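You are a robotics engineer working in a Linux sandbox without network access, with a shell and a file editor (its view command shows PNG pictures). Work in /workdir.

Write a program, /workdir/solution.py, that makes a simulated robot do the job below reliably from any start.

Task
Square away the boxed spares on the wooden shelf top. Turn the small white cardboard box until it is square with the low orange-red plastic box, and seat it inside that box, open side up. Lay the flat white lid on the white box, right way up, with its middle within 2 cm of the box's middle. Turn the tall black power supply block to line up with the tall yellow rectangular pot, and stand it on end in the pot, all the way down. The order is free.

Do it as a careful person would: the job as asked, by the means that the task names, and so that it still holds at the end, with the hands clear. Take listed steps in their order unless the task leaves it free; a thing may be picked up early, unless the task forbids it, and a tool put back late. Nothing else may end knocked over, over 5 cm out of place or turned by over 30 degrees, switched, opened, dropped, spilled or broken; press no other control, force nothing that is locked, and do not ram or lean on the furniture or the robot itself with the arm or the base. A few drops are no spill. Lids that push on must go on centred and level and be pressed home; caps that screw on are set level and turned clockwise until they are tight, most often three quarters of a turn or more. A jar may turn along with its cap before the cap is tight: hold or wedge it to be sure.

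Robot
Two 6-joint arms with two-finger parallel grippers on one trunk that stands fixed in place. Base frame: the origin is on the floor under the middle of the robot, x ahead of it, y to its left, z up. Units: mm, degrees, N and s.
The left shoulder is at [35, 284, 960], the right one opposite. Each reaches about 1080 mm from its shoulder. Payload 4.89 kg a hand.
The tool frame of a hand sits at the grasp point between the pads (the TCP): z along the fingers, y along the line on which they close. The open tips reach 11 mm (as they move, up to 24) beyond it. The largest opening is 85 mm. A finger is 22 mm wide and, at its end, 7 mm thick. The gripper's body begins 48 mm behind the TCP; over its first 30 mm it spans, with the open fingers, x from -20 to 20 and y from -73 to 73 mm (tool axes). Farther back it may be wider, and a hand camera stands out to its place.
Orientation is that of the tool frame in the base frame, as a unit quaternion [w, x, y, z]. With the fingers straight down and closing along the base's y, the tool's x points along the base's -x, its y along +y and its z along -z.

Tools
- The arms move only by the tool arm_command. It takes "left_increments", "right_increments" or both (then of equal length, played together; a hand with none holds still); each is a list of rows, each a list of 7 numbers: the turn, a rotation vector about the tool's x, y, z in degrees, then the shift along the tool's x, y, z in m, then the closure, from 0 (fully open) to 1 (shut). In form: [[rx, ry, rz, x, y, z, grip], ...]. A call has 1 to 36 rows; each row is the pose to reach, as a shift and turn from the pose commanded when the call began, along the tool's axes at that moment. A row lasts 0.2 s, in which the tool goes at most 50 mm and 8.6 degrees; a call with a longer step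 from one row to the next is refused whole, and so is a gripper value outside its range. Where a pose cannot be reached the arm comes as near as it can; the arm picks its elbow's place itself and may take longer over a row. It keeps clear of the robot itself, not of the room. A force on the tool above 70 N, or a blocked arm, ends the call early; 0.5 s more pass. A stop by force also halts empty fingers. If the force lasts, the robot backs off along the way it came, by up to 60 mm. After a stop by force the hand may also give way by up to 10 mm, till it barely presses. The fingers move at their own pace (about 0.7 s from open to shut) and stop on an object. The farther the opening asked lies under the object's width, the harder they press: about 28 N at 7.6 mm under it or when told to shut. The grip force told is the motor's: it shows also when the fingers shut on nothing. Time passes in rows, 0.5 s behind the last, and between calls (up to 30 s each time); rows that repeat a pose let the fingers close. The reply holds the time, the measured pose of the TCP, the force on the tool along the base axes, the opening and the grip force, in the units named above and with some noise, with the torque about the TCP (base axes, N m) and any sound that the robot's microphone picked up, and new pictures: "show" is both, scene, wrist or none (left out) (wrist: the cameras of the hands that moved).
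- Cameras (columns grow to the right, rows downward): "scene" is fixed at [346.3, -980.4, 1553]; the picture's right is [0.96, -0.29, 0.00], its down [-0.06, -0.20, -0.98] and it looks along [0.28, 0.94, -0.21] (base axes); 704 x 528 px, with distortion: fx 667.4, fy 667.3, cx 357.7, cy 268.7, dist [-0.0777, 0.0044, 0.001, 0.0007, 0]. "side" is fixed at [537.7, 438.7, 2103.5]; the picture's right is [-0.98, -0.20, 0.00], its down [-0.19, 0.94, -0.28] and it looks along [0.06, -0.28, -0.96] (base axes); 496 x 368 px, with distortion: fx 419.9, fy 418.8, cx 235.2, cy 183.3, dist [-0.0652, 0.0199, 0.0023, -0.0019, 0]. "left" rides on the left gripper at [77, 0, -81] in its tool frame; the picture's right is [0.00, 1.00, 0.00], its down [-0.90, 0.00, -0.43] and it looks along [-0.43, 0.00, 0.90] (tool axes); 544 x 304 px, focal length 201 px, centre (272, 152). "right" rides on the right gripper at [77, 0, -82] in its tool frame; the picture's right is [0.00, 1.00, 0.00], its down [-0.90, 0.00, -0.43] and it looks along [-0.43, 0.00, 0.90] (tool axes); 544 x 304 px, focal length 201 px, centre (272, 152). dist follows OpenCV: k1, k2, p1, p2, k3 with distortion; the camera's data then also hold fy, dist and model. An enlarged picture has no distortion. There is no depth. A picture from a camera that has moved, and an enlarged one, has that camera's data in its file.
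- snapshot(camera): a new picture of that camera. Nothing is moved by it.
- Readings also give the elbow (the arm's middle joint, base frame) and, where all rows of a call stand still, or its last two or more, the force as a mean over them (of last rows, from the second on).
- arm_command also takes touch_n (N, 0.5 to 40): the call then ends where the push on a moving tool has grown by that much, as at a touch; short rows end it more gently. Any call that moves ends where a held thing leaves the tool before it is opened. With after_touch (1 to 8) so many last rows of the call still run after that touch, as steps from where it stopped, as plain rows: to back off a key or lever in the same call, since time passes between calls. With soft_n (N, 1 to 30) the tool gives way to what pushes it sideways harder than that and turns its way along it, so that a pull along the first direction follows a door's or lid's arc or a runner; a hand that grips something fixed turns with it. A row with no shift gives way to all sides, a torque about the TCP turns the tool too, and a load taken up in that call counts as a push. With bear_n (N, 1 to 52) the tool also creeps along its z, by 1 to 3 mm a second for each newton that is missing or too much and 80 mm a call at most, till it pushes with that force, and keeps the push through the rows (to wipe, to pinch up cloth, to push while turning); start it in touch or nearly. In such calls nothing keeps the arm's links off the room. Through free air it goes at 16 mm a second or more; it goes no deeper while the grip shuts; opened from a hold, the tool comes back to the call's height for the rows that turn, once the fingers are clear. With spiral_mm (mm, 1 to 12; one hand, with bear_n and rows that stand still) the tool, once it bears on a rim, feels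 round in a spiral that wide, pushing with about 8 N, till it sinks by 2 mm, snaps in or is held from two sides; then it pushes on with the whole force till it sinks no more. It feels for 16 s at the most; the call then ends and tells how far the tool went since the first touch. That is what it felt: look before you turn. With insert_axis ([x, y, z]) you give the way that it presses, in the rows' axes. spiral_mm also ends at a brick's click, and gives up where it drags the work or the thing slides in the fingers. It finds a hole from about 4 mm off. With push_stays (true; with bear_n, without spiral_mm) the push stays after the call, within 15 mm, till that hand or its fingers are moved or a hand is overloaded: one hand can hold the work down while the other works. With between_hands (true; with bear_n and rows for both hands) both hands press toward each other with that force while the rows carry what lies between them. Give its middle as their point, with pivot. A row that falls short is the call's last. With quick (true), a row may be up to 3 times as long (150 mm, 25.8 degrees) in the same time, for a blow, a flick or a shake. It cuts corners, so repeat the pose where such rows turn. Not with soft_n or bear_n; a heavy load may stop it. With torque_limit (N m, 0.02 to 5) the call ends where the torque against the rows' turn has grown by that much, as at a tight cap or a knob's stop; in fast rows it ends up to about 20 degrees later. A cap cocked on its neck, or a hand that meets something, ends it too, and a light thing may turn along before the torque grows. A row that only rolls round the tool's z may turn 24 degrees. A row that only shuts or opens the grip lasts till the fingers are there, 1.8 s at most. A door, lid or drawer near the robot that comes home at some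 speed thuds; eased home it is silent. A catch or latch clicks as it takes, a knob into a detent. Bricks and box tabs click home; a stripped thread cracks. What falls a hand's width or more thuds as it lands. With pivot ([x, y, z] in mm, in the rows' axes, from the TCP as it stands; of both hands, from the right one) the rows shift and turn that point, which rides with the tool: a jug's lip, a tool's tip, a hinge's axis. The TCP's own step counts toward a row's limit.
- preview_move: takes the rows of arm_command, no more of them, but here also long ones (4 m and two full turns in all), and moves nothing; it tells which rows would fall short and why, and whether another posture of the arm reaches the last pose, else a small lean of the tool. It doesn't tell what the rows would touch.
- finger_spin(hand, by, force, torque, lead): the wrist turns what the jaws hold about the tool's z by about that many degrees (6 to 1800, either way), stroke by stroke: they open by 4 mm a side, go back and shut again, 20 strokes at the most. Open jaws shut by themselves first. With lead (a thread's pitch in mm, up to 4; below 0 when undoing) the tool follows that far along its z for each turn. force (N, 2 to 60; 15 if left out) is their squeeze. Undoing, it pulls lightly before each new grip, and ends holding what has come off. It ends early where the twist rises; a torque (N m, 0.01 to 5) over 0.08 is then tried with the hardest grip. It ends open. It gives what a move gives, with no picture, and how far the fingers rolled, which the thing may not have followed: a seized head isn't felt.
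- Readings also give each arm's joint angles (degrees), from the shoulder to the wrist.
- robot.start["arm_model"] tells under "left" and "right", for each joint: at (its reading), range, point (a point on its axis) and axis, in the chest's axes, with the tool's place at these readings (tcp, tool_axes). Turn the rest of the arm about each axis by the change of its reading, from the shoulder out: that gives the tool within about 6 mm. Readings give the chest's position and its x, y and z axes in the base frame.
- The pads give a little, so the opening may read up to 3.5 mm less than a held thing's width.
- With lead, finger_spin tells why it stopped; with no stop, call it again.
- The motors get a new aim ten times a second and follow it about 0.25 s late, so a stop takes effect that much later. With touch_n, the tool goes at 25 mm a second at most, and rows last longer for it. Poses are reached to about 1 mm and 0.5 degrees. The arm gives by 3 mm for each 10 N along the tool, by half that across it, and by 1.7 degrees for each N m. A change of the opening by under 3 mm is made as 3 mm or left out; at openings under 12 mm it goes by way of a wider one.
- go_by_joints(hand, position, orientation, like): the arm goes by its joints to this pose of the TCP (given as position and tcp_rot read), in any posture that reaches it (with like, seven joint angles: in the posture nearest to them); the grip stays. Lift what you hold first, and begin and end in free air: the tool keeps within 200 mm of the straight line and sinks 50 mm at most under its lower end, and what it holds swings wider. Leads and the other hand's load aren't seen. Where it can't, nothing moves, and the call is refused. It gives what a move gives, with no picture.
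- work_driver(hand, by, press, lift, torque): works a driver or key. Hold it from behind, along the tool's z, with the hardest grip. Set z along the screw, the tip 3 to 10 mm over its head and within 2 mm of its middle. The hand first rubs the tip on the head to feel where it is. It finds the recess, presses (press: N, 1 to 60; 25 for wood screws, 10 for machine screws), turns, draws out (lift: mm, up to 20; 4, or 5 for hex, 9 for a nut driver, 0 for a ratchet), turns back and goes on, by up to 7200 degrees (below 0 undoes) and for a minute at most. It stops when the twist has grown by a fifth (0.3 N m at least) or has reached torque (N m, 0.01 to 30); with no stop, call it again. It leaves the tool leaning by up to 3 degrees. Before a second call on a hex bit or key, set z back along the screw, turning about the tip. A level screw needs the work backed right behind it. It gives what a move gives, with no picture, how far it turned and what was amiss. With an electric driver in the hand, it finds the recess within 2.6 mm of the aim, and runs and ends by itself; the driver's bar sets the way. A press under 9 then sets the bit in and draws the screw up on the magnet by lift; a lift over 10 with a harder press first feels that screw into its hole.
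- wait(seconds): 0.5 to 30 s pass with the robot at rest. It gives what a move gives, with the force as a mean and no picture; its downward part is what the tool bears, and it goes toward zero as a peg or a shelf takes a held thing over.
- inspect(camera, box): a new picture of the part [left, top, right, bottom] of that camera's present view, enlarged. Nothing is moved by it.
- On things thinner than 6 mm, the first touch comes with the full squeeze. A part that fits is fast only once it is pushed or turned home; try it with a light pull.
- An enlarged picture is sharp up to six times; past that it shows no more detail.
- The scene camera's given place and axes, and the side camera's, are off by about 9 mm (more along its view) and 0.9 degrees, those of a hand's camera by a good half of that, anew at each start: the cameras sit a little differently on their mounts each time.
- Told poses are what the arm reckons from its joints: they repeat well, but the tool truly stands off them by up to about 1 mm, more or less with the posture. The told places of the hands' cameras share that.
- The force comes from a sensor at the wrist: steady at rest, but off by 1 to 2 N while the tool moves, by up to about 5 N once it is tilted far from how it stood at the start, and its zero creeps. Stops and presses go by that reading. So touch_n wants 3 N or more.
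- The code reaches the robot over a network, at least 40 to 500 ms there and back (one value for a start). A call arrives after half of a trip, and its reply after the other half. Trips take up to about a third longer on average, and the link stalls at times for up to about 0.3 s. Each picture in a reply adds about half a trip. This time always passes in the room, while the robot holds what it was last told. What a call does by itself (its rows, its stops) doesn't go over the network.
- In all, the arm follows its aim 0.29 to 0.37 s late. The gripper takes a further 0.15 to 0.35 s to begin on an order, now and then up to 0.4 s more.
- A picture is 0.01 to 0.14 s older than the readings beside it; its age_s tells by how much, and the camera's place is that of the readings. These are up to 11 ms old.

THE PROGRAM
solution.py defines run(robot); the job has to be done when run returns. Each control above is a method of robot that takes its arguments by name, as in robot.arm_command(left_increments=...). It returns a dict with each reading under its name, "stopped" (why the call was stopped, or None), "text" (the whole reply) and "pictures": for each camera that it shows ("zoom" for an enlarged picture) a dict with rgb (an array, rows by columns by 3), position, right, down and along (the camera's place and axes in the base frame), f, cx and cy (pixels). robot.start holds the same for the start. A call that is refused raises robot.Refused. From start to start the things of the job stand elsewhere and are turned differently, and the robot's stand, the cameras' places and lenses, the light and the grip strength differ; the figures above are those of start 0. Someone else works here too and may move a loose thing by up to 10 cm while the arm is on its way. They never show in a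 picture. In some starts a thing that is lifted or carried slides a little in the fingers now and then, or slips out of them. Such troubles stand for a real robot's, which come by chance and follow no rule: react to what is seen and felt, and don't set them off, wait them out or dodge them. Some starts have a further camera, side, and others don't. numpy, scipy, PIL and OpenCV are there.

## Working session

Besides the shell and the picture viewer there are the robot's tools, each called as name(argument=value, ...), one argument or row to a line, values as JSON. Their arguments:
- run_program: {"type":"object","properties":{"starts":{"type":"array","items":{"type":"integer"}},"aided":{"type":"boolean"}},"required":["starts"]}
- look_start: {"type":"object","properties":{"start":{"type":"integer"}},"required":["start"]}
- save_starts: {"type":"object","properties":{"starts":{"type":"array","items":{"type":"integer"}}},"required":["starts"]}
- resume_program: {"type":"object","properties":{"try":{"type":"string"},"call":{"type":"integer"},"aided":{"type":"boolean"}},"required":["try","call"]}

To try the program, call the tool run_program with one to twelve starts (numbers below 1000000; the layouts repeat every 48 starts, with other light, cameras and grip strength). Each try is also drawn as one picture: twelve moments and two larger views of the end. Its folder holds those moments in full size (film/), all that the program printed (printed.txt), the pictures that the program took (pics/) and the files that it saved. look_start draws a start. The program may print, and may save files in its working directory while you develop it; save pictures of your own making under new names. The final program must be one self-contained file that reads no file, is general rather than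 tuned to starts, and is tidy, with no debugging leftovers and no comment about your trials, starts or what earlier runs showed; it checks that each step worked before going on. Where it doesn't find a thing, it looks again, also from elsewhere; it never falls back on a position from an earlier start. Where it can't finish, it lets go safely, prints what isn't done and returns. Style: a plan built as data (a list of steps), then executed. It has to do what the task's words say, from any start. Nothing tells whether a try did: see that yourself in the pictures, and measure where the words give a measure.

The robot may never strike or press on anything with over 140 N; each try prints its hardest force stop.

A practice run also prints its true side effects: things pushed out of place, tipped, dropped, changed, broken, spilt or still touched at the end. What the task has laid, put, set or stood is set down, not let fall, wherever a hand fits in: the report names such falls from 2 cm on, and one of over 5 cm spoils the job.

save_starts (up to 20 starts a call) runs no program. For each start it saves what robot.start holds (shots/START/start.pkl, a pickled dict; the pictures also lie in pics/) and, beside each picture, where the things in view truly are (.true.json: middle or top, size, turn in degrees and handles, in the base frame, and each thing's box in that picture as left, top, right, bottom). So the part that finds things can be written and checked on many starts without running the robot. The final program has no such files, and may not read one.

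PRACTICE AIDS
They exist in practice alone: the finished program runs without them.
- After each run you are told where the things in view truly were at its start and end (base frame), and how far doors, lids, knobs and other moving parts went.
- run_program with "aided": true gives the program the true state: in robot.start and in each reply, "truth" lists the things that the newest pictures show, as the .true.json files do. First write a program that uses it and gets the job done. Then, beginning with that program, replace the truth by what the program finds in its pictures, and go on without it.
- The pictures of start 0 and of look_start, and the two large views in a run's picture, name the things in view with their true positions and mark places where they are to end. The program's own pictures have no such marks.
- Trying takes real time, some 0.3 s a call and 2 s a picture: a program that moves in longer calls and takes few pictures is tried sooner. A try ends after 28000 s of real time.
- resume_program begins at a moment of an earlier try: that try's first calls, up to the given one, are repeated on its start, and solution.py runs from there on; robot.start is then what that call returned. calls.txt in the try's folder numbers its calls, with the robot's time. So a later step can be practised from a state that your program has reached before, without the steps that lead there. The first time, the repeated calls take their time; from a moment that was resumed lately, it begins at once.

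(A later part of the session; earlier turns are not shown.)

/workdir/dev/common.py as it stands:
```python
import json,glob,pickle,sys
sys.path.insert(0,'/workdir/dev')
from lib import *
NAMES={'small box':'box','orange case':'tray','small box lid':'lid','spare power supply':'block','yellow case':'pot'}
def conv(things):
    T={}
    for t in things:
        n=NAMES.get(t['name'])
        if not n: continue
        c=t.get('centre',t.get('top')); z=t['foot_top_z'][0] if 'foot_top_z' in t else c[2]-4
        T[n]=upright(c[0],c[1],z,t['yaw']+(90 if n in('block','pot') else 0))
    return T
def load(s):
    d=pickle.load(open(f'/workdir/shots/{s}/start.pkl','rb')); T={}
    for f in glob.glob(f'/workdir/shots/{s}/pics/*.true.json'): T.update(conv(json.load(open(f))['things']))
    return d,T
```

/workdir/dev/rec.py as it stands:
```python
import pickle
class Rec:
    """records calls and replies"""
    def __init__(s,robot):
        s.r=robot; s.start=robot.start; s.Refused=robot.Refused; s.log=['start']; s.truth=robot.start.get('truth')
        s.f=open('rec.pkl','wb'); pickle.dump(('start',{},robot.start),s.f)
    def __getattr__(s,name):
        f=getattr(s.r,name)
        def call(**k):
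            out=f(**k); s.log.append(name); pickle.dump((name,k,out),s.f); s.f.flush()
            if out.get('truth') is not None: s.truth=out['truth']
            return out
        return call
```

```bash
cd /workdir && sed -n 1480,1975p dev/lib.py
```

```text
            return False
        return True

    def adopt(self, fit):
        self.room.things.update(fit.things)
        self.calibration = fit.calibration
        self.room.top = SHELF_HEIGHT + fit.calibration.values[24]

    def survey(self):
        """Find all things of the job and map what else stands near them."""
        room, views = self.room, []
        start_views = [self.view(camera, self.first_pictures[camera]) for camera in self.cameras]
        fixed_views = [view for view in start_views if view.camera not in HANDS]
        for hand in HANDS:
            self.body.park(hand)
        guesses = [frame[:3, 3] for _, frame in likely_poses(start_views, "tray", {}, pose((600, 0, room.top)), 800, count=1)]
        for point in guesses + [turn(UP * bearing) @ (720, 0, room.top) for bearing in SWEEP_BEARINGS]:
            for hand in HANDS:
                views += [self.snapshot(hand) for wish in SURVEY_WISHES if self.aim(hand, point + UP * 50, wish)]
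                self.body.park(hand)
            if self.spot("tray", views, point) > SURE_SUPPORT:
                break
        else:
            raise Trouble(f"cannot find the {KINDS['tray'].name}")
        centre = room.things["tray"][:3, 3]
        supports = {name: self.spot(name, views, centre) for name in ("pot", "box", "lid")}
        sure = ["tray", *(name for name, support in supports.items() if support > SURE_SUPPORT)]
        first_seen = [(name, room.things[name]) for name in sure]
        fixed_views = [view for view in fixed_views if self.align_camera(view, views, sure)]
        self.cameras = [*HANDS, *(view.camera for view in fixed_views)]
        self.spot("block", views + fixed_views, centre)

        close_ups = []
        for names, wishes in ((("lid", "box"), CLOSER_WISHES[:2]), (("block", "pot"), CLOSER_WISHES[:2])):
            names = [name for name in names if name in room.things]
            point = np.mean([middle(name, room.things[name]) for name in names] or [centre], axis=0)
            for hand in HANDS:
                for wish in wishes:
                    if self.aim(hand, point, wish):
                        views.append(self.snapshot(hand))
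                        close_ups += self.close_ups(names + ["tray"] * (wish is wishes[0]), room.things, [hand])
                self.body.park(hand)
        for name in KINDS:
            self.spot(name, views + fixed_views, centre)
        fit = fit_outlines(views + close_ups + fixed_views, room.things, dict.fromkeys(room.things, RESTING), Calibration(
            self.calibration.values, Calibration().spread))
        self.adopt(fit)
        self.find_again([name for name in KINDS if fit.support.get(name, 0) < SURE_SUPPORT])
        self.calibration.apply(views)
        room.set_clutter(clutter_heights(views, [*room.things.items(), *first_seen], room.top))
        room.note_footprints()

    def align_camera(self, view, hand_views, names):
        """Find a fixed camera's mounting error from the things that the hands' cameras have measured."""
        things = {name: self.room.things[name] for name in names}
        things = fit_outlines(hand_views, things, dict.fromkeys(names, RESTING), self.calibration).things
        fit = fit_outlines([view], things, dict.fromkeys(names, KNOWN), self.calibration, (45, 35, 25, 16, *NEAR_REACHES))
        aligned = sum(support > 0.5 for support in fit.support.values()) >= 2
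        if aligned:
            self.calibration.values[Calibration.slot(view.camera)] = fit.calibration.values[Calibration.slot(view.camera)]
            self.calibration.apply([view])
        return aligned

    def search(self, name, views, around, radius):
        """The support and the pose with which the views show the thing best, on the shelf or in or on another thing."""
        room, others = self.room, self.room.known(name)
        starts = likely_poses(views, name, others, pose((*around[:2], room.top)), radius)
        if room.shelf:
            starts.append((0.3, room.things[name]))
            if name in CONTAINERS:
                holder = KINDS[CONTAINERS[name]]
                rim = room.things[CONTAINERS[name]] @ pose(UP * holder.size[2])
                starts += likely_poses(views, name, others, rim, 80, count=2, sunk=holder.size[2] - holder.floor)
            if name == "lid":
                leaning = [option for other in ("tray", "box") for plane in rim_planes(other, room.things[other])
                           for option in likely_poses(views, name, others, plane, 130, count=1)]
                starts += sorted(leaning, key=lambda option: -option[0])[:14]
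        best = 0, 0, None
        for (score, start), loose in itertools.product(starts, (False, True) if room.shelf else (False,)):
            if loose or self.stands_level(start):
                fit = fit_outlines(views, {**others, name: start}, {name: LOOSE if loose else RESTING}, self.calibration,
                                   FAR_REACHES, room.lid_upturned)
                merit = fit.support[name] + 0.4 * score - 0.08 * loose
                if merit > best[0] and self.plausible(name, fit.things, views):
                    best = merit, fit.support[name], self.settled(name, fit.things[name])
        return best[1:]

    def spot(self, name, views, around):
        """Put the thing where the views show it best; returns its support."""
        support, frame = self.search(name, views, around, 550)
        if frame is not None:
            self.room.things[name] = frame
        return support

    def stands_level(self, frame):
        return tilt_of(frame) < 0.5 and frame[2, 3] < self.room.top + 6

    def settled(self, name, frame):
        """The pose made level and put on the shelf or on a container's floor, where it very nearly stands so."""
        floors = [KINDS[other].floor for other in holders(self.room, name, frame) if not KINDS[name].floor]
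        level = self.room.top + max(floors, default=0)
        if tilt_of(frame) < 3 and abs(frame[2, 3] - level) < 6:
            return upright(*frame[:2, 3], level, yaw_of(frame))
        return frame

    def plausible(self, name, things, views):
        """Whether the thing can be where things has it: not within the shelf or another thing, nor a bare rim for a lid."""
        frame = things[name]
        points = place(frame, skin(name)[:, :3])
        if points[:, 2].min() < self.room.top - 6:
            return False
        if name == "lid" and any(through_wall(points, other, things[other]) for other in things.keys() & NESTING[name]):
            return False
        for other in things.keys() - {name, *NESTING[name]}:
            if box_distance(middle(name, frame), things[other], KINDS[other].size) < 5:
                return False
        if name != "lid" or "box" not in things:
            return True
        off = inverse(things["box"] @ pose(UP * RIM_AS_LID)) @ frame
        over_opening = np.linalg.norm(off[:3, 3]) < 15 and tilt_of(off) < 10
        return not over_opening or off[2, 3] > 1.5 and evenness(views, things) > LEAST_EVENNESS

    def check(self, guesses, resting):
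        """Look from where the cameras now are; the things seen at the guessed poses are refined, adopted and returned."""
        room = self.room
        things = {**room.known(), **guesses}
        lidded = "box" in guesses and "lid" in things and box_distance(things["lid"][:3, 3], things["box"], KINDS["box"].size) < 5
        names = [*guesses, "lid"] if lidded and "lid" not in guesses else [*guesses]
        views = self.close_ups(names, things)
        freedoms = {name: resting if self.stands_level(things[name]) else LOOSE for name in names}
        fit = fit_outlines(views, things, freedoms, self.calibration, NEAR_REACHES, room.lid_upturned)
        if "lid" in names and shows_plug(views, fit.things) is (not room.lid_upturned):
            turned = fit_outlines(views, things, freedoms, self.calibration, NEAR_REACHES, not room.lid_upturned)
            if turned.support["lid"] > SURE_SUPPORT and self.plausible("lid", turned.things, views):
                fit, room.lid_upturned = turned, not room.lid_upturned
        seen = [name for name in names if fit.support[name] > SURE_SUPPORT and fit.doubt[name] < SURE_DOUBT
                and self.plausible(name, fit.things, views)]
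        if seen == names:
            self.adopt(fit)
        room.things.update({name: self.settled(name, fit.things[name]) for name in seen})
        if lidded and "lid" in seen and "box" not in seen:
            off = inverse(seat(room, "box")) @ room.things["lid"]
            if fit.in_view["box"] < LEAST_IN_VIEW or np.linalg.norm(off[:3, 3]) < 5 and tilt_of(off) < 4:
                seen.append("box")
        room.lost.difference_update(seen)
        return seen

    def confirm(self, names, resting=STEADY):
        """Check things where they are believed to be; returns those that are not seen there."""
        seen = self.check({name: self.room.things[name] for name in names}, resting)
        return [name for name in names if name not in seen]

    def locate(self, names):
        self.find_again(self.confirm(names, RESTING))

    def find_again(self, names):
        """Look for things from more and more places, keeping the hands off all that they may have been moved to."""
        room, views, guesses = self.room, [], {}
        for name in names:
            room.things.setdefault(name, room.things["tray"])
        room.lost.update(names)
        for attempt, wish in enumerate(2 * CLOSER_WISHES):
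            names = [name for name in names if name in room.lost]
            if not names:
                return
            point = middle(names[0], guesses.get(names[0], room.things[names[0]]) if attempt % 2 else room.things[names[0]])
            for hand in HANDS:
                self.aim(hand, point, np.add(wish, (25 * attempt, 0, 0, 0)), screens=self.body.rest_of_robot(hand))
            if attempt == 0 and not self.confirm(names, RESTING):
                return
            views = [view for view in views if view.camera in HANDS][-4:] + list(map(self.snapshot, self.cameras))
            for name in names:
                if name in room.lost:
                    _, guess = self.search(name, views, room.things[name][:3, 3], 200 + 50 * attempt)
                    if guess is not None:
                        guesses[name] = guess
                        self.check({name: guess}, RESTING)
        if room.lost.intersection(names):
            raise Trouble(f"cannot find the {' and the '.join(KINDS[name].name for name in names if name in room.lost)}")

    def catch_up(self, name):
        """Look for a thing that seems to have moved, without moving the hands."""
        views = list(map(self.snapshot, self.cameras))
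        support, guess = self.search(name, views, self.room.things[name][:3, 3], 160)
        if support > 0.4:
            self.check({name: guess}, RESTING)

    def follow_held(self, hand, name, in_hand, target):
        """Measure a held thing, and the target along with it.

        Returns the tool's pose in the thing's frame, and whether the target may still be where it was.
        """
        room, tool = self.room, self.body.tool(hand)
        expected = room.things[name] = tool @ inverse(in_hand)
        views = self.close_ups([name, *[target] * bool(target)], room.things)
        best = None
        for sink, swing in ((0, 0), (10, 0), (20, 0), (30, 0), (8, 8), (8, -8), (8, 16), (8, -16)):
            start = shifted(tool @ pose(rotation=turn((0, swing, 0))) @ inverse(in_hand), -sink * UP)
            freedoms = {name: pinched(tool, start), **({target: STEADY} if target else {})}
            fit = fit_outlines(views, {**room.things, name: start}, freedoms, self.calibration, NEAR_REACHES,
                               room.lid_upturned)
            if best is None or fit.support[name] > best.support[name] + 0.04:
                best = fit
            if best.support[name] > 0.8:
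                break
        target_seen = not target or best.support[target] > 0.45
        if best.support[name] > 0.5 and target_seen:
            self.adopt(best)
        else:
            room.things[name] = best.things[name] if best.support[name] > 0.5 else expected
        return inverse(room.things[name]) @ tool, target_seen or best.in_view[target] < LEAST_IN_VIEW


def joined(boxes, box, shape):
    """The picture boxes with one more, merged into the last where that costs little enlargement."""
    if boxes:
        both = np.array([np.minimum(boxes[-1][0], box[0]), np.maximum(boxes[-1][1], box[1])])
        last, new, merged = ((np.ptp(each, axis=0) / shape).max() for each in (boxes[-1], box, both))
        if merged < max(1.5 * max(last, new), 0.2):
            return boxes[:-1] + [both]
    return boxes + [box]


# ---------------------------------------------------------------- the job

@dataclass(frozen=True)
class Step:
    """Put thing in or on target, square with it. slack is how far it may end off its seat: along, across, up, tilt."""
    text: str
    thing: str
    target: str
    slack: tuple
    after: str | None = None


PLAN = [
    Step("stand the power supply in the yellow pot", "block", "pot", slack=(14, 24, 5, 4)),
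    Step("seat the white box in the orange-red box", "box", "tray", slack=(10, 14, 5, 4)),
    Step("lay the lid on the white box", "lid", "box", slack=(8, 8, 3.5, 4), after="box"),
]
ACTIONS = {
    "lift": ("approach", "grip", "lift", "carry", "lower", "release"),
    "turn over": ("approach", "grip", "lift", "turn_over", "release"),
    "swivel": ("approach", "grip", "swivel", "release"),
    "drag": ("approach", "drag", "release"),
}
YAW_SLACK = 6
ROUNDS = 3
ATTEMPTS = 8
MOST_SLIDES = 2
SQUEEZES = {"block": 9, "box": 5, "lid": 5}
LEAST_HOLDS = {"block": 24, "box": 14, "lid": 4.5}
AIM_TOLERANCES = {"block": 2.5, "box": 1.5, "lid": 0.5}
SHORTEST_LEG = 25
COMMITTED = 70


class Job:
    """Carries out the steps of the plan."""

    def __init__(self, robot):
        self.room = Room()
        self.body = Body(robot, self.room)
        self.eyes = Eyes(self.body)
        self.move = None
        self.aloft = False
        self.fallen = set()

    def is_done(self, step):
        """Look at the step's things and tell whether they stand as they should."""
        self.eyes.locate([step.thing, step.target])
        self.room.note_footprints()
        off = inverse(seat(self.room, step.target)) @ self.room.things[step.thing]
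        seated = (np.abs([*off[:3, 3], tilt_of(off)]) < step.slack).all() and abs(wrap(yaw_of(off), 180)) < YAW_SLACK
        return seated and not self.room.upturned(step.thing)

    def perform(self, step):
        """Work at a step till it is seen to be done; False where it cannot be done for now."""
        slides = 0
        for _ in range(ATTEMPTS):
            try:
                done = self.is_done(step)
                if done and step.thing not in self.fallen:
                    return True
                self.move = plan_next_move(self.room, self.body.arms, step.thing, step.target, slides < MOST_SLIDES)
                if self.move is None:
                    return done
                slides += self.move.descent is None
                for action in ACTIONS[self.move.style]:
                    getattr(self, action)()
            except Trouble as trouble:
                print(f"{step.text}: {trouble}")
                if self.move is None:
                    break
                self.let_go()
        return False

    def post_watch(self):
        """Put the idle hand where its camera sees the move, clear of the working arm."""
        move, idle = self.move, other_hand(self.move.hand)
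        arm = self.body.arms[move.hand]
        tools = np.vstack([move.approach[[0, -1]], move.retreat[-1:], move.carry[::3], move.carry[-1:], move.retreat[:1]])
        swept = whole_arm(arm, arm.joints(tools))
        point = place(move.goal, UP * KINDS[move.name].size[2] * 0.7)
        self.eyes.aim(idle, point, WATCH_WISH, swept.reshape(-1, 4) + (0, 0, 0, 15), np.vstack(swept[-2:]))

    def approach(self):
        """Bring the open fingers round the thing, making sure on the way that it is still there."""
        move, body, room = self.move, self.body, self.room
        planned, upturned = room.things[move.name], room.upturned(move.name)
        body.park(other_hand(move.hand))
        body.asked_opening[move.hand] = move.opening
        body.travel(move.hand, body.arms[move.hand].joints(move.approach[0])[0])
        self.post_watch()
        for stretch in (move.approach, move.approach[-1:]):
            unseen = self.eyes.confirm([move.name])
            if unseen or apart(planned, room.things[move.name])[0] > 8 or room.upturned(move.name) != upturned:
                raise Trouble(f"the {KINDS[move.name].name} is not seen as it was")
            body.go(move.hand, room.things[move.name] @ inverse(planned) @ stretch, pace=6, touch_n=7)

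    def holds(self):
        return self.body.opening(self.move.hand) > self.body.asked_opening[self.move.hand] + 2

    def grip(self):
        move, body = self.move, self.body
        width = KINDS[move.name].size[1]
        body.set_jaws(move.hand, width - SQUEEZES[move.name] - 2 * PLUG_INSET * self.room.upturned(move.name))
        body.wait()
        if not self.holds() or move.style != "swivel" and body.opening(move.hand) > width + 6:
            raise Trouble(f"the grip on the {KINDS[move.name].name} is not right")

    def swivel(self):
        self.body.go(self.move.hand, self.move.carry, pace=8, touch_n=25)

    def drag(self):
        move, body = self.move, self.body
        body.command(move.hand, np.tile(body.tool(move.hand), (10, 1, 1)), bear_n=4)
        offset = (body.tool(move.hand) - move.carry[0])[:3, 3]
        body.follow(move.hand, [shifted(tool, offset) for tool in move.carry[1:]], pace=3, bear_n=4)

    def lift(self):
        move, body = self.move, self.body
        self.aloft = True
        frame = self.room.things[move.name]
        rise = (lifted(self.room, move.name, frame) - frame)[:3, 3]
        body.go(move.hand, [shifted(body.tool(move.hand), rise)], pace=10)

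    def turn_over(self):
        move, body = self.move, self.body
        body.go(move.hand, move.carry, pace=20)
        self.room.lid_upturned = False
        body.follow(move.hand, move.descent, pace=4, touch_n=5)

    def review(self):
        """Look at the held thing and its target, and fit the rest of the move to what is seen."""
        move, room, name = self.move, self.room, self.move.name
        if not self.holds():
            raise Trouble(f"the {KINDS[name].name} has slipped out")
        in_hand, target_stays = self.eyes.follow_held(move.hand, name, move.grasp.tool, move.target)
        self.move = replace(move, grasp=replace(move.grasp, tool=in_hand))
        if not target_stays:
            self.eyes.catch_up(move.target)
        goal = move.goal
        if move.target and hold_depth(name, in_hand) < LEAST_HOLDS[name] \
                and np.linalg.norm((room.things[name] - goal)[:2, 3]) > COMMITTED:
            raise Trouble(f"the {KINDS[name].name} has slid too far in the fingers")
        if move.target:
            goal = min(both_ends(seat(room, move.target)), key=lambda end: apart(end, move.goal)[1])
        descent, retreat = (goal @ inverse(move.goal) @ tools @ inverse(move.grasp.tool) @ in_hand
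                            for tools in (move.descent, move.retreat))
        distance, angle = apart(descent[0], move.descent[0])
        self.move = replace(self.move, goal=goal, descent=descent, retreat=retreat)
        if distance > 5 or angle > 4:
            self.replan([goal], move.target)

    def replan(self, goals, target):
        """Plan anew how to take the held thing to the first of the goals that can be reached."""
        move, body = self.move, self.body
        for parked in (False, True):
            if parked:
                body.park(other_hand(move.hand))
            for goal in goals:
                _, stretches = plan_delivery(self.room, body.arms[move.hand], body.rest_of_robot(move.hand), move.name,
                                             move.grasp, body.tool(move.hand), goal)
                if stretches:
                    carry, descent, retreat = stretches
                    self.move = replace(move, target=target, goal=goal, carry=carry, descent=descent, retreat=retreat)
                    return
        raise Trouble(f"no way to put the {KINDS[move.name].name} down as it is held")

    def carry(self):
        """Take the held thing over its goal, in short legs wherever a slide could make it hit something."""
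        for _ in range(40):
            self.review()
            move = self.move
            if not len(move.carry):
                return
            load = carried(move.carry @ inverse(move.grasp.tool), skin(move.name))
            load[..., 2] = np.maximum(load[..., 2] - possible_sag(move.name, move.grasp.tool), self.room.top + 5)
            tight = self.room.thing_gaps(load, [move.name]).min(axis=1) < 8
            travelled = np.linalg.norm(load[..., :2] - load[0, :, :2], axis=-1).max(axis=1)
            count = max(np.append(tight, True).argmax(), np.append(travelled > SHORTEST_LEG, True).argmax(), 1)
            self.move = replace(move, carry=move.carry[count:])
            self.body.go(move.hand, move.carry[:count], pace=20)
        raise Trouble("the way does not come to an end")

    def lower(self):
        """Line the held thing up over its goal and lower it till it rests there."""
        body, hand, name = self.body, self.move.hand, self.move.name
        for _ in range(3):
            for _ in range(4):
                distance, angle = apart(body.tool(hand), self.move.descent[0])
                if max(distance, angle) < AIM_TOLERANCES[name]:
                    break
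                body.go(hand, self.move.descent[:1], pace=10)
                self.carry()
            descent = self.move.descent
            body.follow(hand, [*descent, shifted(descent[-1], -5 * UP)], pace=4, touch_n=5)
            if not self.holds():
                raise Trouble(f"the {KINDS[name].name} has slipped out")
            in_hand = self.move.grasp.tool
            if (body.tool(hand) - descent[-1])[2, 3] > 3:
                in_hand = self.eyes.follow_held(hand, name, in_hand, self.move.target)[0]
            self.room.things[name] = body.tool(hand) @ inverse(in_hand)
            if (self.room.things[name] - self.move.goal)[2, 3] < 6:
                return
            body.go(hand, descent[:1], pace=10)
            self.carry()
        raise Trouble(f"the {KINDS[name].name} does not go all the way down")

    def release(self):
        move, body = self.move, self.body
        body.set_jaws(move.hand, move.opening)
        body.wait()
        self.aloft = False
        self.fallen.discard(move.name)
        self.room.things[move.name] = move.goal
        offset = (body.tool(move.hand) - move.retreat[0])[:3, 3]
        body.go(move.hand, [shifted(tool, offset) for tool in move.retreat[1:]], pace=10)
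        self.move = None

    def let_go(self):
        """Set down whatever is held, and draw the hand back."""
        body, room, hand, name = self.body, self.room, self.move.hand, self.move.name
        if not self.aloft:
            room.shunned.append(self.move.approach[-1])
        body.wait()
        if self.aloft and self.holds():
            try:
                self.replan(rest_spots(room, name, room.things[name])[:40], None)
                self.carry()
                self.lower()
                self.release()
                return
            except Trouble as trouble:
                print(trouble)
            if self.holds():
                body.follow(hand, [shifted(body.tool(hand), -250 * UP)], pace=4, touch_n=5)
        if self.aloft:
            below = body.tool(hand) @ inverse(self.move.grasp.tool)
            room.things[name] = upright(*below[:2, 3], room.top, yaw_of(below))
            self.fallen.add(name)
        opening = self.move.opening
        self.move, self.aloft = None, False
        body.set_jaws(hand, opening)
        way = way_in(room, body.arms[hand], body.rest_of_robot(hand), name, body.tool(hand), opening)[1]
        body.follow(hand, [body.tool(hand) @ pose((0, 0, -50))] if way is None else way[::-1], pace=6, touch_n=10)
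        body.wait(2)

    def withdraw(self):
        for hand in HANDS:
            try:
                self.body.park(hand)
            except Trouble as trouble:
                print(trouble)


def run(robot):
    job, done = Job(robot), set()
    try:
        job.eyes.survey()
        for _ in range(ROUNDS):
            for step in PLAN:
                if step.thing not in done and (step.after is None or step.after in done) and job.perform(step):
                    done.add(step.thing)
            done = {step.thing for step in PLAN if step.thing in done and job.is_done(step)}
            if len(done) == len(PLAN):
                break
    except Trouble as trouble:
        print(trouble)
    job.withdraw()
    for step in PLAN:
        if step.thing not in done:
            print(f"Not done: {step.text}.")
```

```bash
cd /workdir && cat dev/build.sh && awk 'length>120 {print FILENAME": "FNR": "length}' dev/src/*.py && cat > dev/lint.py <<'EOF'
import ast,sys,collections,re
src=open(sys.argv[1]).read()
tree=ast.parse(src)
names=collections.Counter(n.id for n in ast.walk(tree) if isinstance(n,ast.Name) and isinstance(n.ctx,ast.Load))
attrs=collections.Counter(n.attr for n in ast.walk(tree) if isinstance(n,ast.Attribute) and isinstance(n.ctx,ast.Load))
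strs={n.value for n in ast.walk(tree) if isinstance(n,ast.Constant) and isinstance(n.value,str)}
for n in tree.body:
    if isinstance(n,(ast.FunctionDef,ast.ClassDef)):
        if not names[n.name]: print('unused top',n.name)
        if isinstance(n,ast.ClassDef):
            for m in n.body:
                if isinstance(m,ast.FunctionDef) and not m.name.startswith('__') and not attrs[m.name] and m.name not in strs: print('unused method',n.name,m.name)
                if isinstance(m,ast.AnnAssign) and not attrs[m.target.id]: print('unused field',n.name,m.target.id)
    elif isinstance(n,ast.Assign):
        for t in n.targets:
            for x in ast.walk(t):
                if isinstance(x,ast.Name) and not names[x.id]: print('unused const',x.id)
    elif isinstance(n,(ast.Import,ast.ImportFrom)):
        for a in n.names:
            if not names[(a.asname or a.name)]: print('unused import',a.name)
for n in ast.walk(tree):
    if isinstance(n,ast.Attribute) and isinstance(n.ctx,ast.Store) and not attrs[n.attr]: print('attr never read',n.attr,n.lineno)
    if isinstance(n,ast.FunctionDef):
        loads={x.id for x in ast.walk(n) if isinstance(x,ast.Name) and isinstance(x.ctx,ast.Load)}
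        stores={x.id for x in ast.walk(n) if isinstance(x,ast.Name) and isinstance(x.ctx,ast.Store)}|{a.arg for a in n.args.args}
        for s in stores-loads-{'_','self'}: print('unused local',n.name,s)
import builtins
defined=set(dir(builtins))|{x.id for x in ast.walk(tree) if isinstance(x,ast.Name) and isinstance(x.ctx,ast.Store)}|{x.name for x in ast.walk(tree) if isinstance(x,(ast.FunctionDef,ast.ClassDef))}|{x.arg for x in ast.walk(tree) if isinstance(x,ast.arg)}|{(a.asname or a.name) for x in ast.walk(tree) if isinstance(x,(ast.Import,ast.ImportFrom)) for a in x.names}|{x.name for x in ast.walk(tree) if isinstance(x,ast.ExceptHandler)}
print('undefined',set(names)-defined)
print('long',[i+1 for i,l in enumerate(src.splitlines()) if len(l)>120])
EOF
python dev/lint.py dev/lib.py
```

```text
#!/bin/bash
cd /workdir; cat dev/src/*.py > dev/lib.py
dev/src/05_things.py: 14: 121
dev/src/30_room.py: 139: 121
dev/src/55_fit.py: 83: 124
dev/src/55_fit.py: 85: 122
dev/src/55_fit.py: 238: 121
dev/src/57_clutter.py: 2: 123
dev/src/60_plan.py: 29: 121
dev/src/60_plan.py: 103: 122
dev/src/60_plan.py: 169: 125
dev/src/60_plan.py: 193: 126
dev/src/60_plan.py: 244: 124
dev/src/60_plan.py: 255: 125
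dev/src/60_plan.py: 277: 125
dev/src/60_plan.py: 298: 121
dev/src/60_plan.py: 305: 122
dev/src/60_plan.py: 313: 121
dev/src/60_plan.py: 316: 126
dev/src/60_plan.py: 321: 123
dev/src/60_plan.py: 367: 127
dev/src/60_plan.py: 395: 135
dev/src/60_plan.py: 407: 129
dev/src/60_plan.py: 413: 121
dev/src/60_plan.py: 427: 123
dev/src/60_plan.py: 433: 129
dev/src/70_eyes.py: 67: 122
dev/src/70_eyes.py: 68: 127
dev/src/70_eyes.py: 104: 126
dev/src/70_eyes.py: 133: 122
dev/src/70_eyes.py: 145: 122
dev/src/70_eyes.py: 148: 122
dev/src/70_eyes.py: 169: 121
dev/src/70_eyes.py: 195: 124
dev/src/70_eyes.py: 212: 122
dev/src/70_eyes.py: 215: 130
dev/src/70_eyes.py: 254: 124
dev/src/70_eyes.py: 267: 121
dev/src/80_job.py: 79: 122
unused top run
undefined set()
long [36, 393, 720, 722, 875, 909, 974, 1048, 1114, 1138, 1189, 1200, 1222, 1243, 1250, 1258, 1261, 1266, 1312, 1340, 1352, 1358, 1372, 1378, 1458, 1459, 1495, 1524, 1536, 1539, 1560, 1586, 1603, 1606, 1645, 1658, 1781]
```

```bash
cd /workdir && python - <<'EOF'
import glob,pickle
for f in sorted(glob.glob('shots/*/start.pkl'),key=lambda p:int(p.split('/')[1])):
    d=pickle.load(open(f,'rb'))
    print(f.split('/')[1],'side' in d['pictures'],end='; ')
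EOF
echo; cat dev/dbg.py | head -120
```

```text
0 True; 1 True; 2 True; 3 True; 4 True; 5 True; 6 True; 7 True; 8 True; 9 True; 10 True; 11 True; 12 True; 13 True; 14 True; 15 True; 16 True; 17 True; 18 True; 19 True; 20 True; 21 True; 22 True; 23 True; 24 True; 25 True; 26 True; 27 True; 28 True; 29 True; 30 True; 31 True; 32 True; 33 True; 34 True; 35 True; 
"""debug harness: logs fits against the truth, records all calls"""
import sys,pickle,time,traceback
import lib
from common import *
from rec import Rec
RESUME=None; NO_SIDE=False; DROPS=None; SEED=0
def install(robot):
    if NO_SIDE: robot.start['pictures'].pop('side',None)
    R=Rec(robot); log=open('log.txt','w'); T={}; RAW={}
    def P(*a): print(*a,file=log,flush=True)
    def upd():
        if R.truth:
            T.update(conv(R.truth)); RAW.update({NAMES[t['name']]:t for t in R.truth if t['name'] in NAMES})
    og=Rec.__getattr__
    class R2(Rec):
        def __getattr__(s,name):
            f=og(s,name)
            def call(**k):
                o=f(**k); upd()
                if o.get('stopped'): P(f'     #{len(s.log)-1} stop',o['stopped'][:75])
                return o
            return call
    R.__class__=R2; upd()
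    def e(n,F):
        if n not in RAW: return ''
        t=RAW[n]; c=np.array(t['centre']) if 'centre' in t else np.array(t['top'])+UP*(KINDS[n].size[2]/2-4)
        d=middle(n,F)-c
        return f"({d[0]:.1f} {d[1]:.1f} {d[2]:.1f} y{wrap(yaw_of(F)-yaw_of(T[n]),180):.1f} t{tilt_of(F):.1f}/{t.get('tilt',0)})"
    last=[None,None,None]; alt=[None]
    of=lib.fit_outlines
    def fit(views,things,freedoms,*a):
        f=of(views,things,freedoms,*a)
        last[:]=f,views,freedoms
        return f
    lib.fit_outlines=fit
    def fs():
        f,v,_=last
        return ''.join(x.camera[0] if x.camera!='side' else 'd' for x in v)+' '+' '.join(f"{n} s{f.support[n]:.2f}/{f.in_view[n]} d{f.doubt[n]:.1f}{e(n,f.things[n])}" for n in f.support)
    def wrapm(cls,name,after):
        o=getattr(cls,name)
        def w(s,*a,**k):
            try: r=o(s,*a,**k)
            except Trouble as t: P(f'#{len(R.log)-1} {name} TROUBLE',str(t)[:150]); raise
            m=after(s,r,*a)
            if m is not None: P(f'#{len(R.log)-1} {name}',m)
            return r
        setattr(cls,name,w)
    wrapm(lib.Eyes,'check',lambda s,r,g,*a:('ok ' if set(g)<=set(r) else f'MISS {set(g)-set(r)} ')+fs()+(' ev%.2f'%evenness(last[1],last[0].things)+' UP'*s.room.lid_upturned+' plug%s'%shows_plug(last[1],last[0].things) if 'lid' in last[0].support else ''))
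    wrapm(lib.Eyes,'adopt',lambda s,r,f:None if s.room.shelf else fs())
    wrapm(lib.Eyes,'follow_held',lambda s,r,h,n,g,t:f'{r[1]} '+fs()+' -> '+e(n,s.room.things[n])+' slid %.1f %.1f'%apart(r[0],g))
    wrapm(lib.Eyes,'search',lambda s,r,n,*a:f'{n} {r[0]:.2f} '+(e(n,r[1]) if r[1] is not None else 'none'))
    wrapm(lib.Eyes,'align_camera',lambda s,r,v,*a:f'{r} '+fs())
    wrapm(lib.Eyes,'aim',lambda s,r,*a:None if r else 'failed')
    def sv(s,r):
        pickle.dump((s.room.things,s.room.clutter,s.room.top,s.calibration),open('room.pkl','wb')); return f'top {s.room.top:.1f} t={s.body.readings["time_s"]}'
    wrapm(lib.Eyes,'survey',sv)
    wrapm(lib.Eyes,'find_again',lambda s,r,n:None)
    from t_plan import desc
    def rel(s,st):
        if st.thing not in T or st.target not in T: return ''
        room=Room(); room.things=T; o=inverse(seat(room,st.target))@T[st.thing]; b=inverse(seat(s.room,st.target))@s.room.things[st.thing]
        return f"{st.thing} true {o[:3,3].round(1)} y{wrap(yaw_of(o),180):.0f} t{RAW[st.thing].get('tilt')} seen {b[:3,3].round(1)} t{tilt_of(b):.1f}"
    wrapm(lib.Job,'is_done',lambda s,r,st:f'{r} '+rel(s,st))
    oa=lib.Job.approach
    def ap(s): P('MOVE',s.move.style,s.move.name,'UP'*s.room.upturned(s.move.name),'tilt',RAW.get(s.move.name,{}).get('tilt'),s.move.target,desc(s.move,s.body.arms),'allow',s.room.clutter_allowance); return oa(s)
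    lib.Job.approach=ap
    if DROPS:
        import random; rnd=random.Random(int(abs(robot.start['left_position'][0])*10)+SEED); left=[DROPS[1]]; oc=lib.Job.carry
        lib.PLAN[:]=[st for st in lib.PLAN if st.thing in DROPS[2]]
        def carry(s):
            m=s.move
            if m.name==DROPS[0] and m.target and left[0] and len(m.carry):
                fine=np.vstack([line(a,b,step=3) for a,b in zip([s.body.tool(m.hand),*m.carry],m.carry)])
                d=np.linalg.norm(((fine@inverse(m.grasp.tool))-m.goal)[:,:2,3],axis=1); want=rnd.uniform(*DROPS[3])
                k=max(2,np.argmax(d<want)); left[0]-=1
                s.body.go(m.hand,fine[1:k+1],pace=20); off=inverse(m.goal)@s.body.tool(m.hand)@inverse(m.grasp.tool)
                s.body.set_jaws(m.hand,KINDS[m.name].size[1]+6); s.body.wait(1.5); s.eyes.snapshot('scene'); s.eyes.snapshot('left'); s.eyes.snapshot('right')
                t=RAW[m.name]; P('DROP at',off[:3,3].round(),'->',place(inverse(m.goal),t['centre']).round(),'tilt',t.get('tilt'),'yaw %.0f'%wrap(yaw_of(T[m.name])-yaw_of(m.goal),180))
                s.body.asked_opening[m.hand]=KINDS[m.name].size[1]+6
                raise Trouble('dropped')
            return oc(s)
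        lib.Job.carry=carry
    for n in ('approach','grip','lift','turn_over','drag','swivel','carry','release','let_go'): wrapm(lib.Job,n,lambda s,r:None)
    wrapm(lib.Job,'lower',lambda s,r:f"{(s.body.tool(s.move.hand)-s.move.descent[-1])[:3,3].round(1)}")
    wrapm(lib.Job,'replan',lambda s,r,*a:desc(s.move,s.body.arms))
    return R,P
def resume(robot):
    now=robot.start; first=pickle.load(open(f'/workdir/runs/{RESUME[0]}/rec.pkl','rb'))[2]
    class Shim:
        start=first; Refused=robot.Refused
        def __getattr__(s,n): return getattr(robot,n)
    def survey(s):
        s.room.things,s.room.clutter,s.room.top,s.calibration=pickle.load(open(f'/workdir/runs/{RESUME[0]}/room.pkl','rb'))
        s.room.note_footprints(); s.body.wait()
        for c in s.cameras:
            for n,f in conv(s.body.robot.snapshot(camera=c)['truth']).items():
                s.room.things[n]=upright(*f[:2,3],s.room.top+4*(f[2,3]>1102 and n!=RESUME[2]),yaw_of(f))
        for h in HANDS:
            s.body.asked_opening[h]=min(85,s.body.opening(h)+8); s.body.follow(h,[shifted(s.body.tool(h),UP*40*(s.body.tool(h)[2,3]<1330))])
    lib.Eyes.survey=survey; lib.PLAN[:]=[st for st in lib.PLAN if st.thing in RESUME[1]]
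    return Shim()
def run(robot):
    if RESUME: robot=resume(robot)
    R,P=install(robot); t0=time.process_time()
    try: lib.run(R)
    except Exception: P(traceback.format_exc()); raise
    finally: P('cpu',round(time.process_time()-t0),'pics',sum(n in('snapshot','inspect') for n in R.log),'rss',__import__('resource').getrusage(0).ru_maxrss//1024)
```

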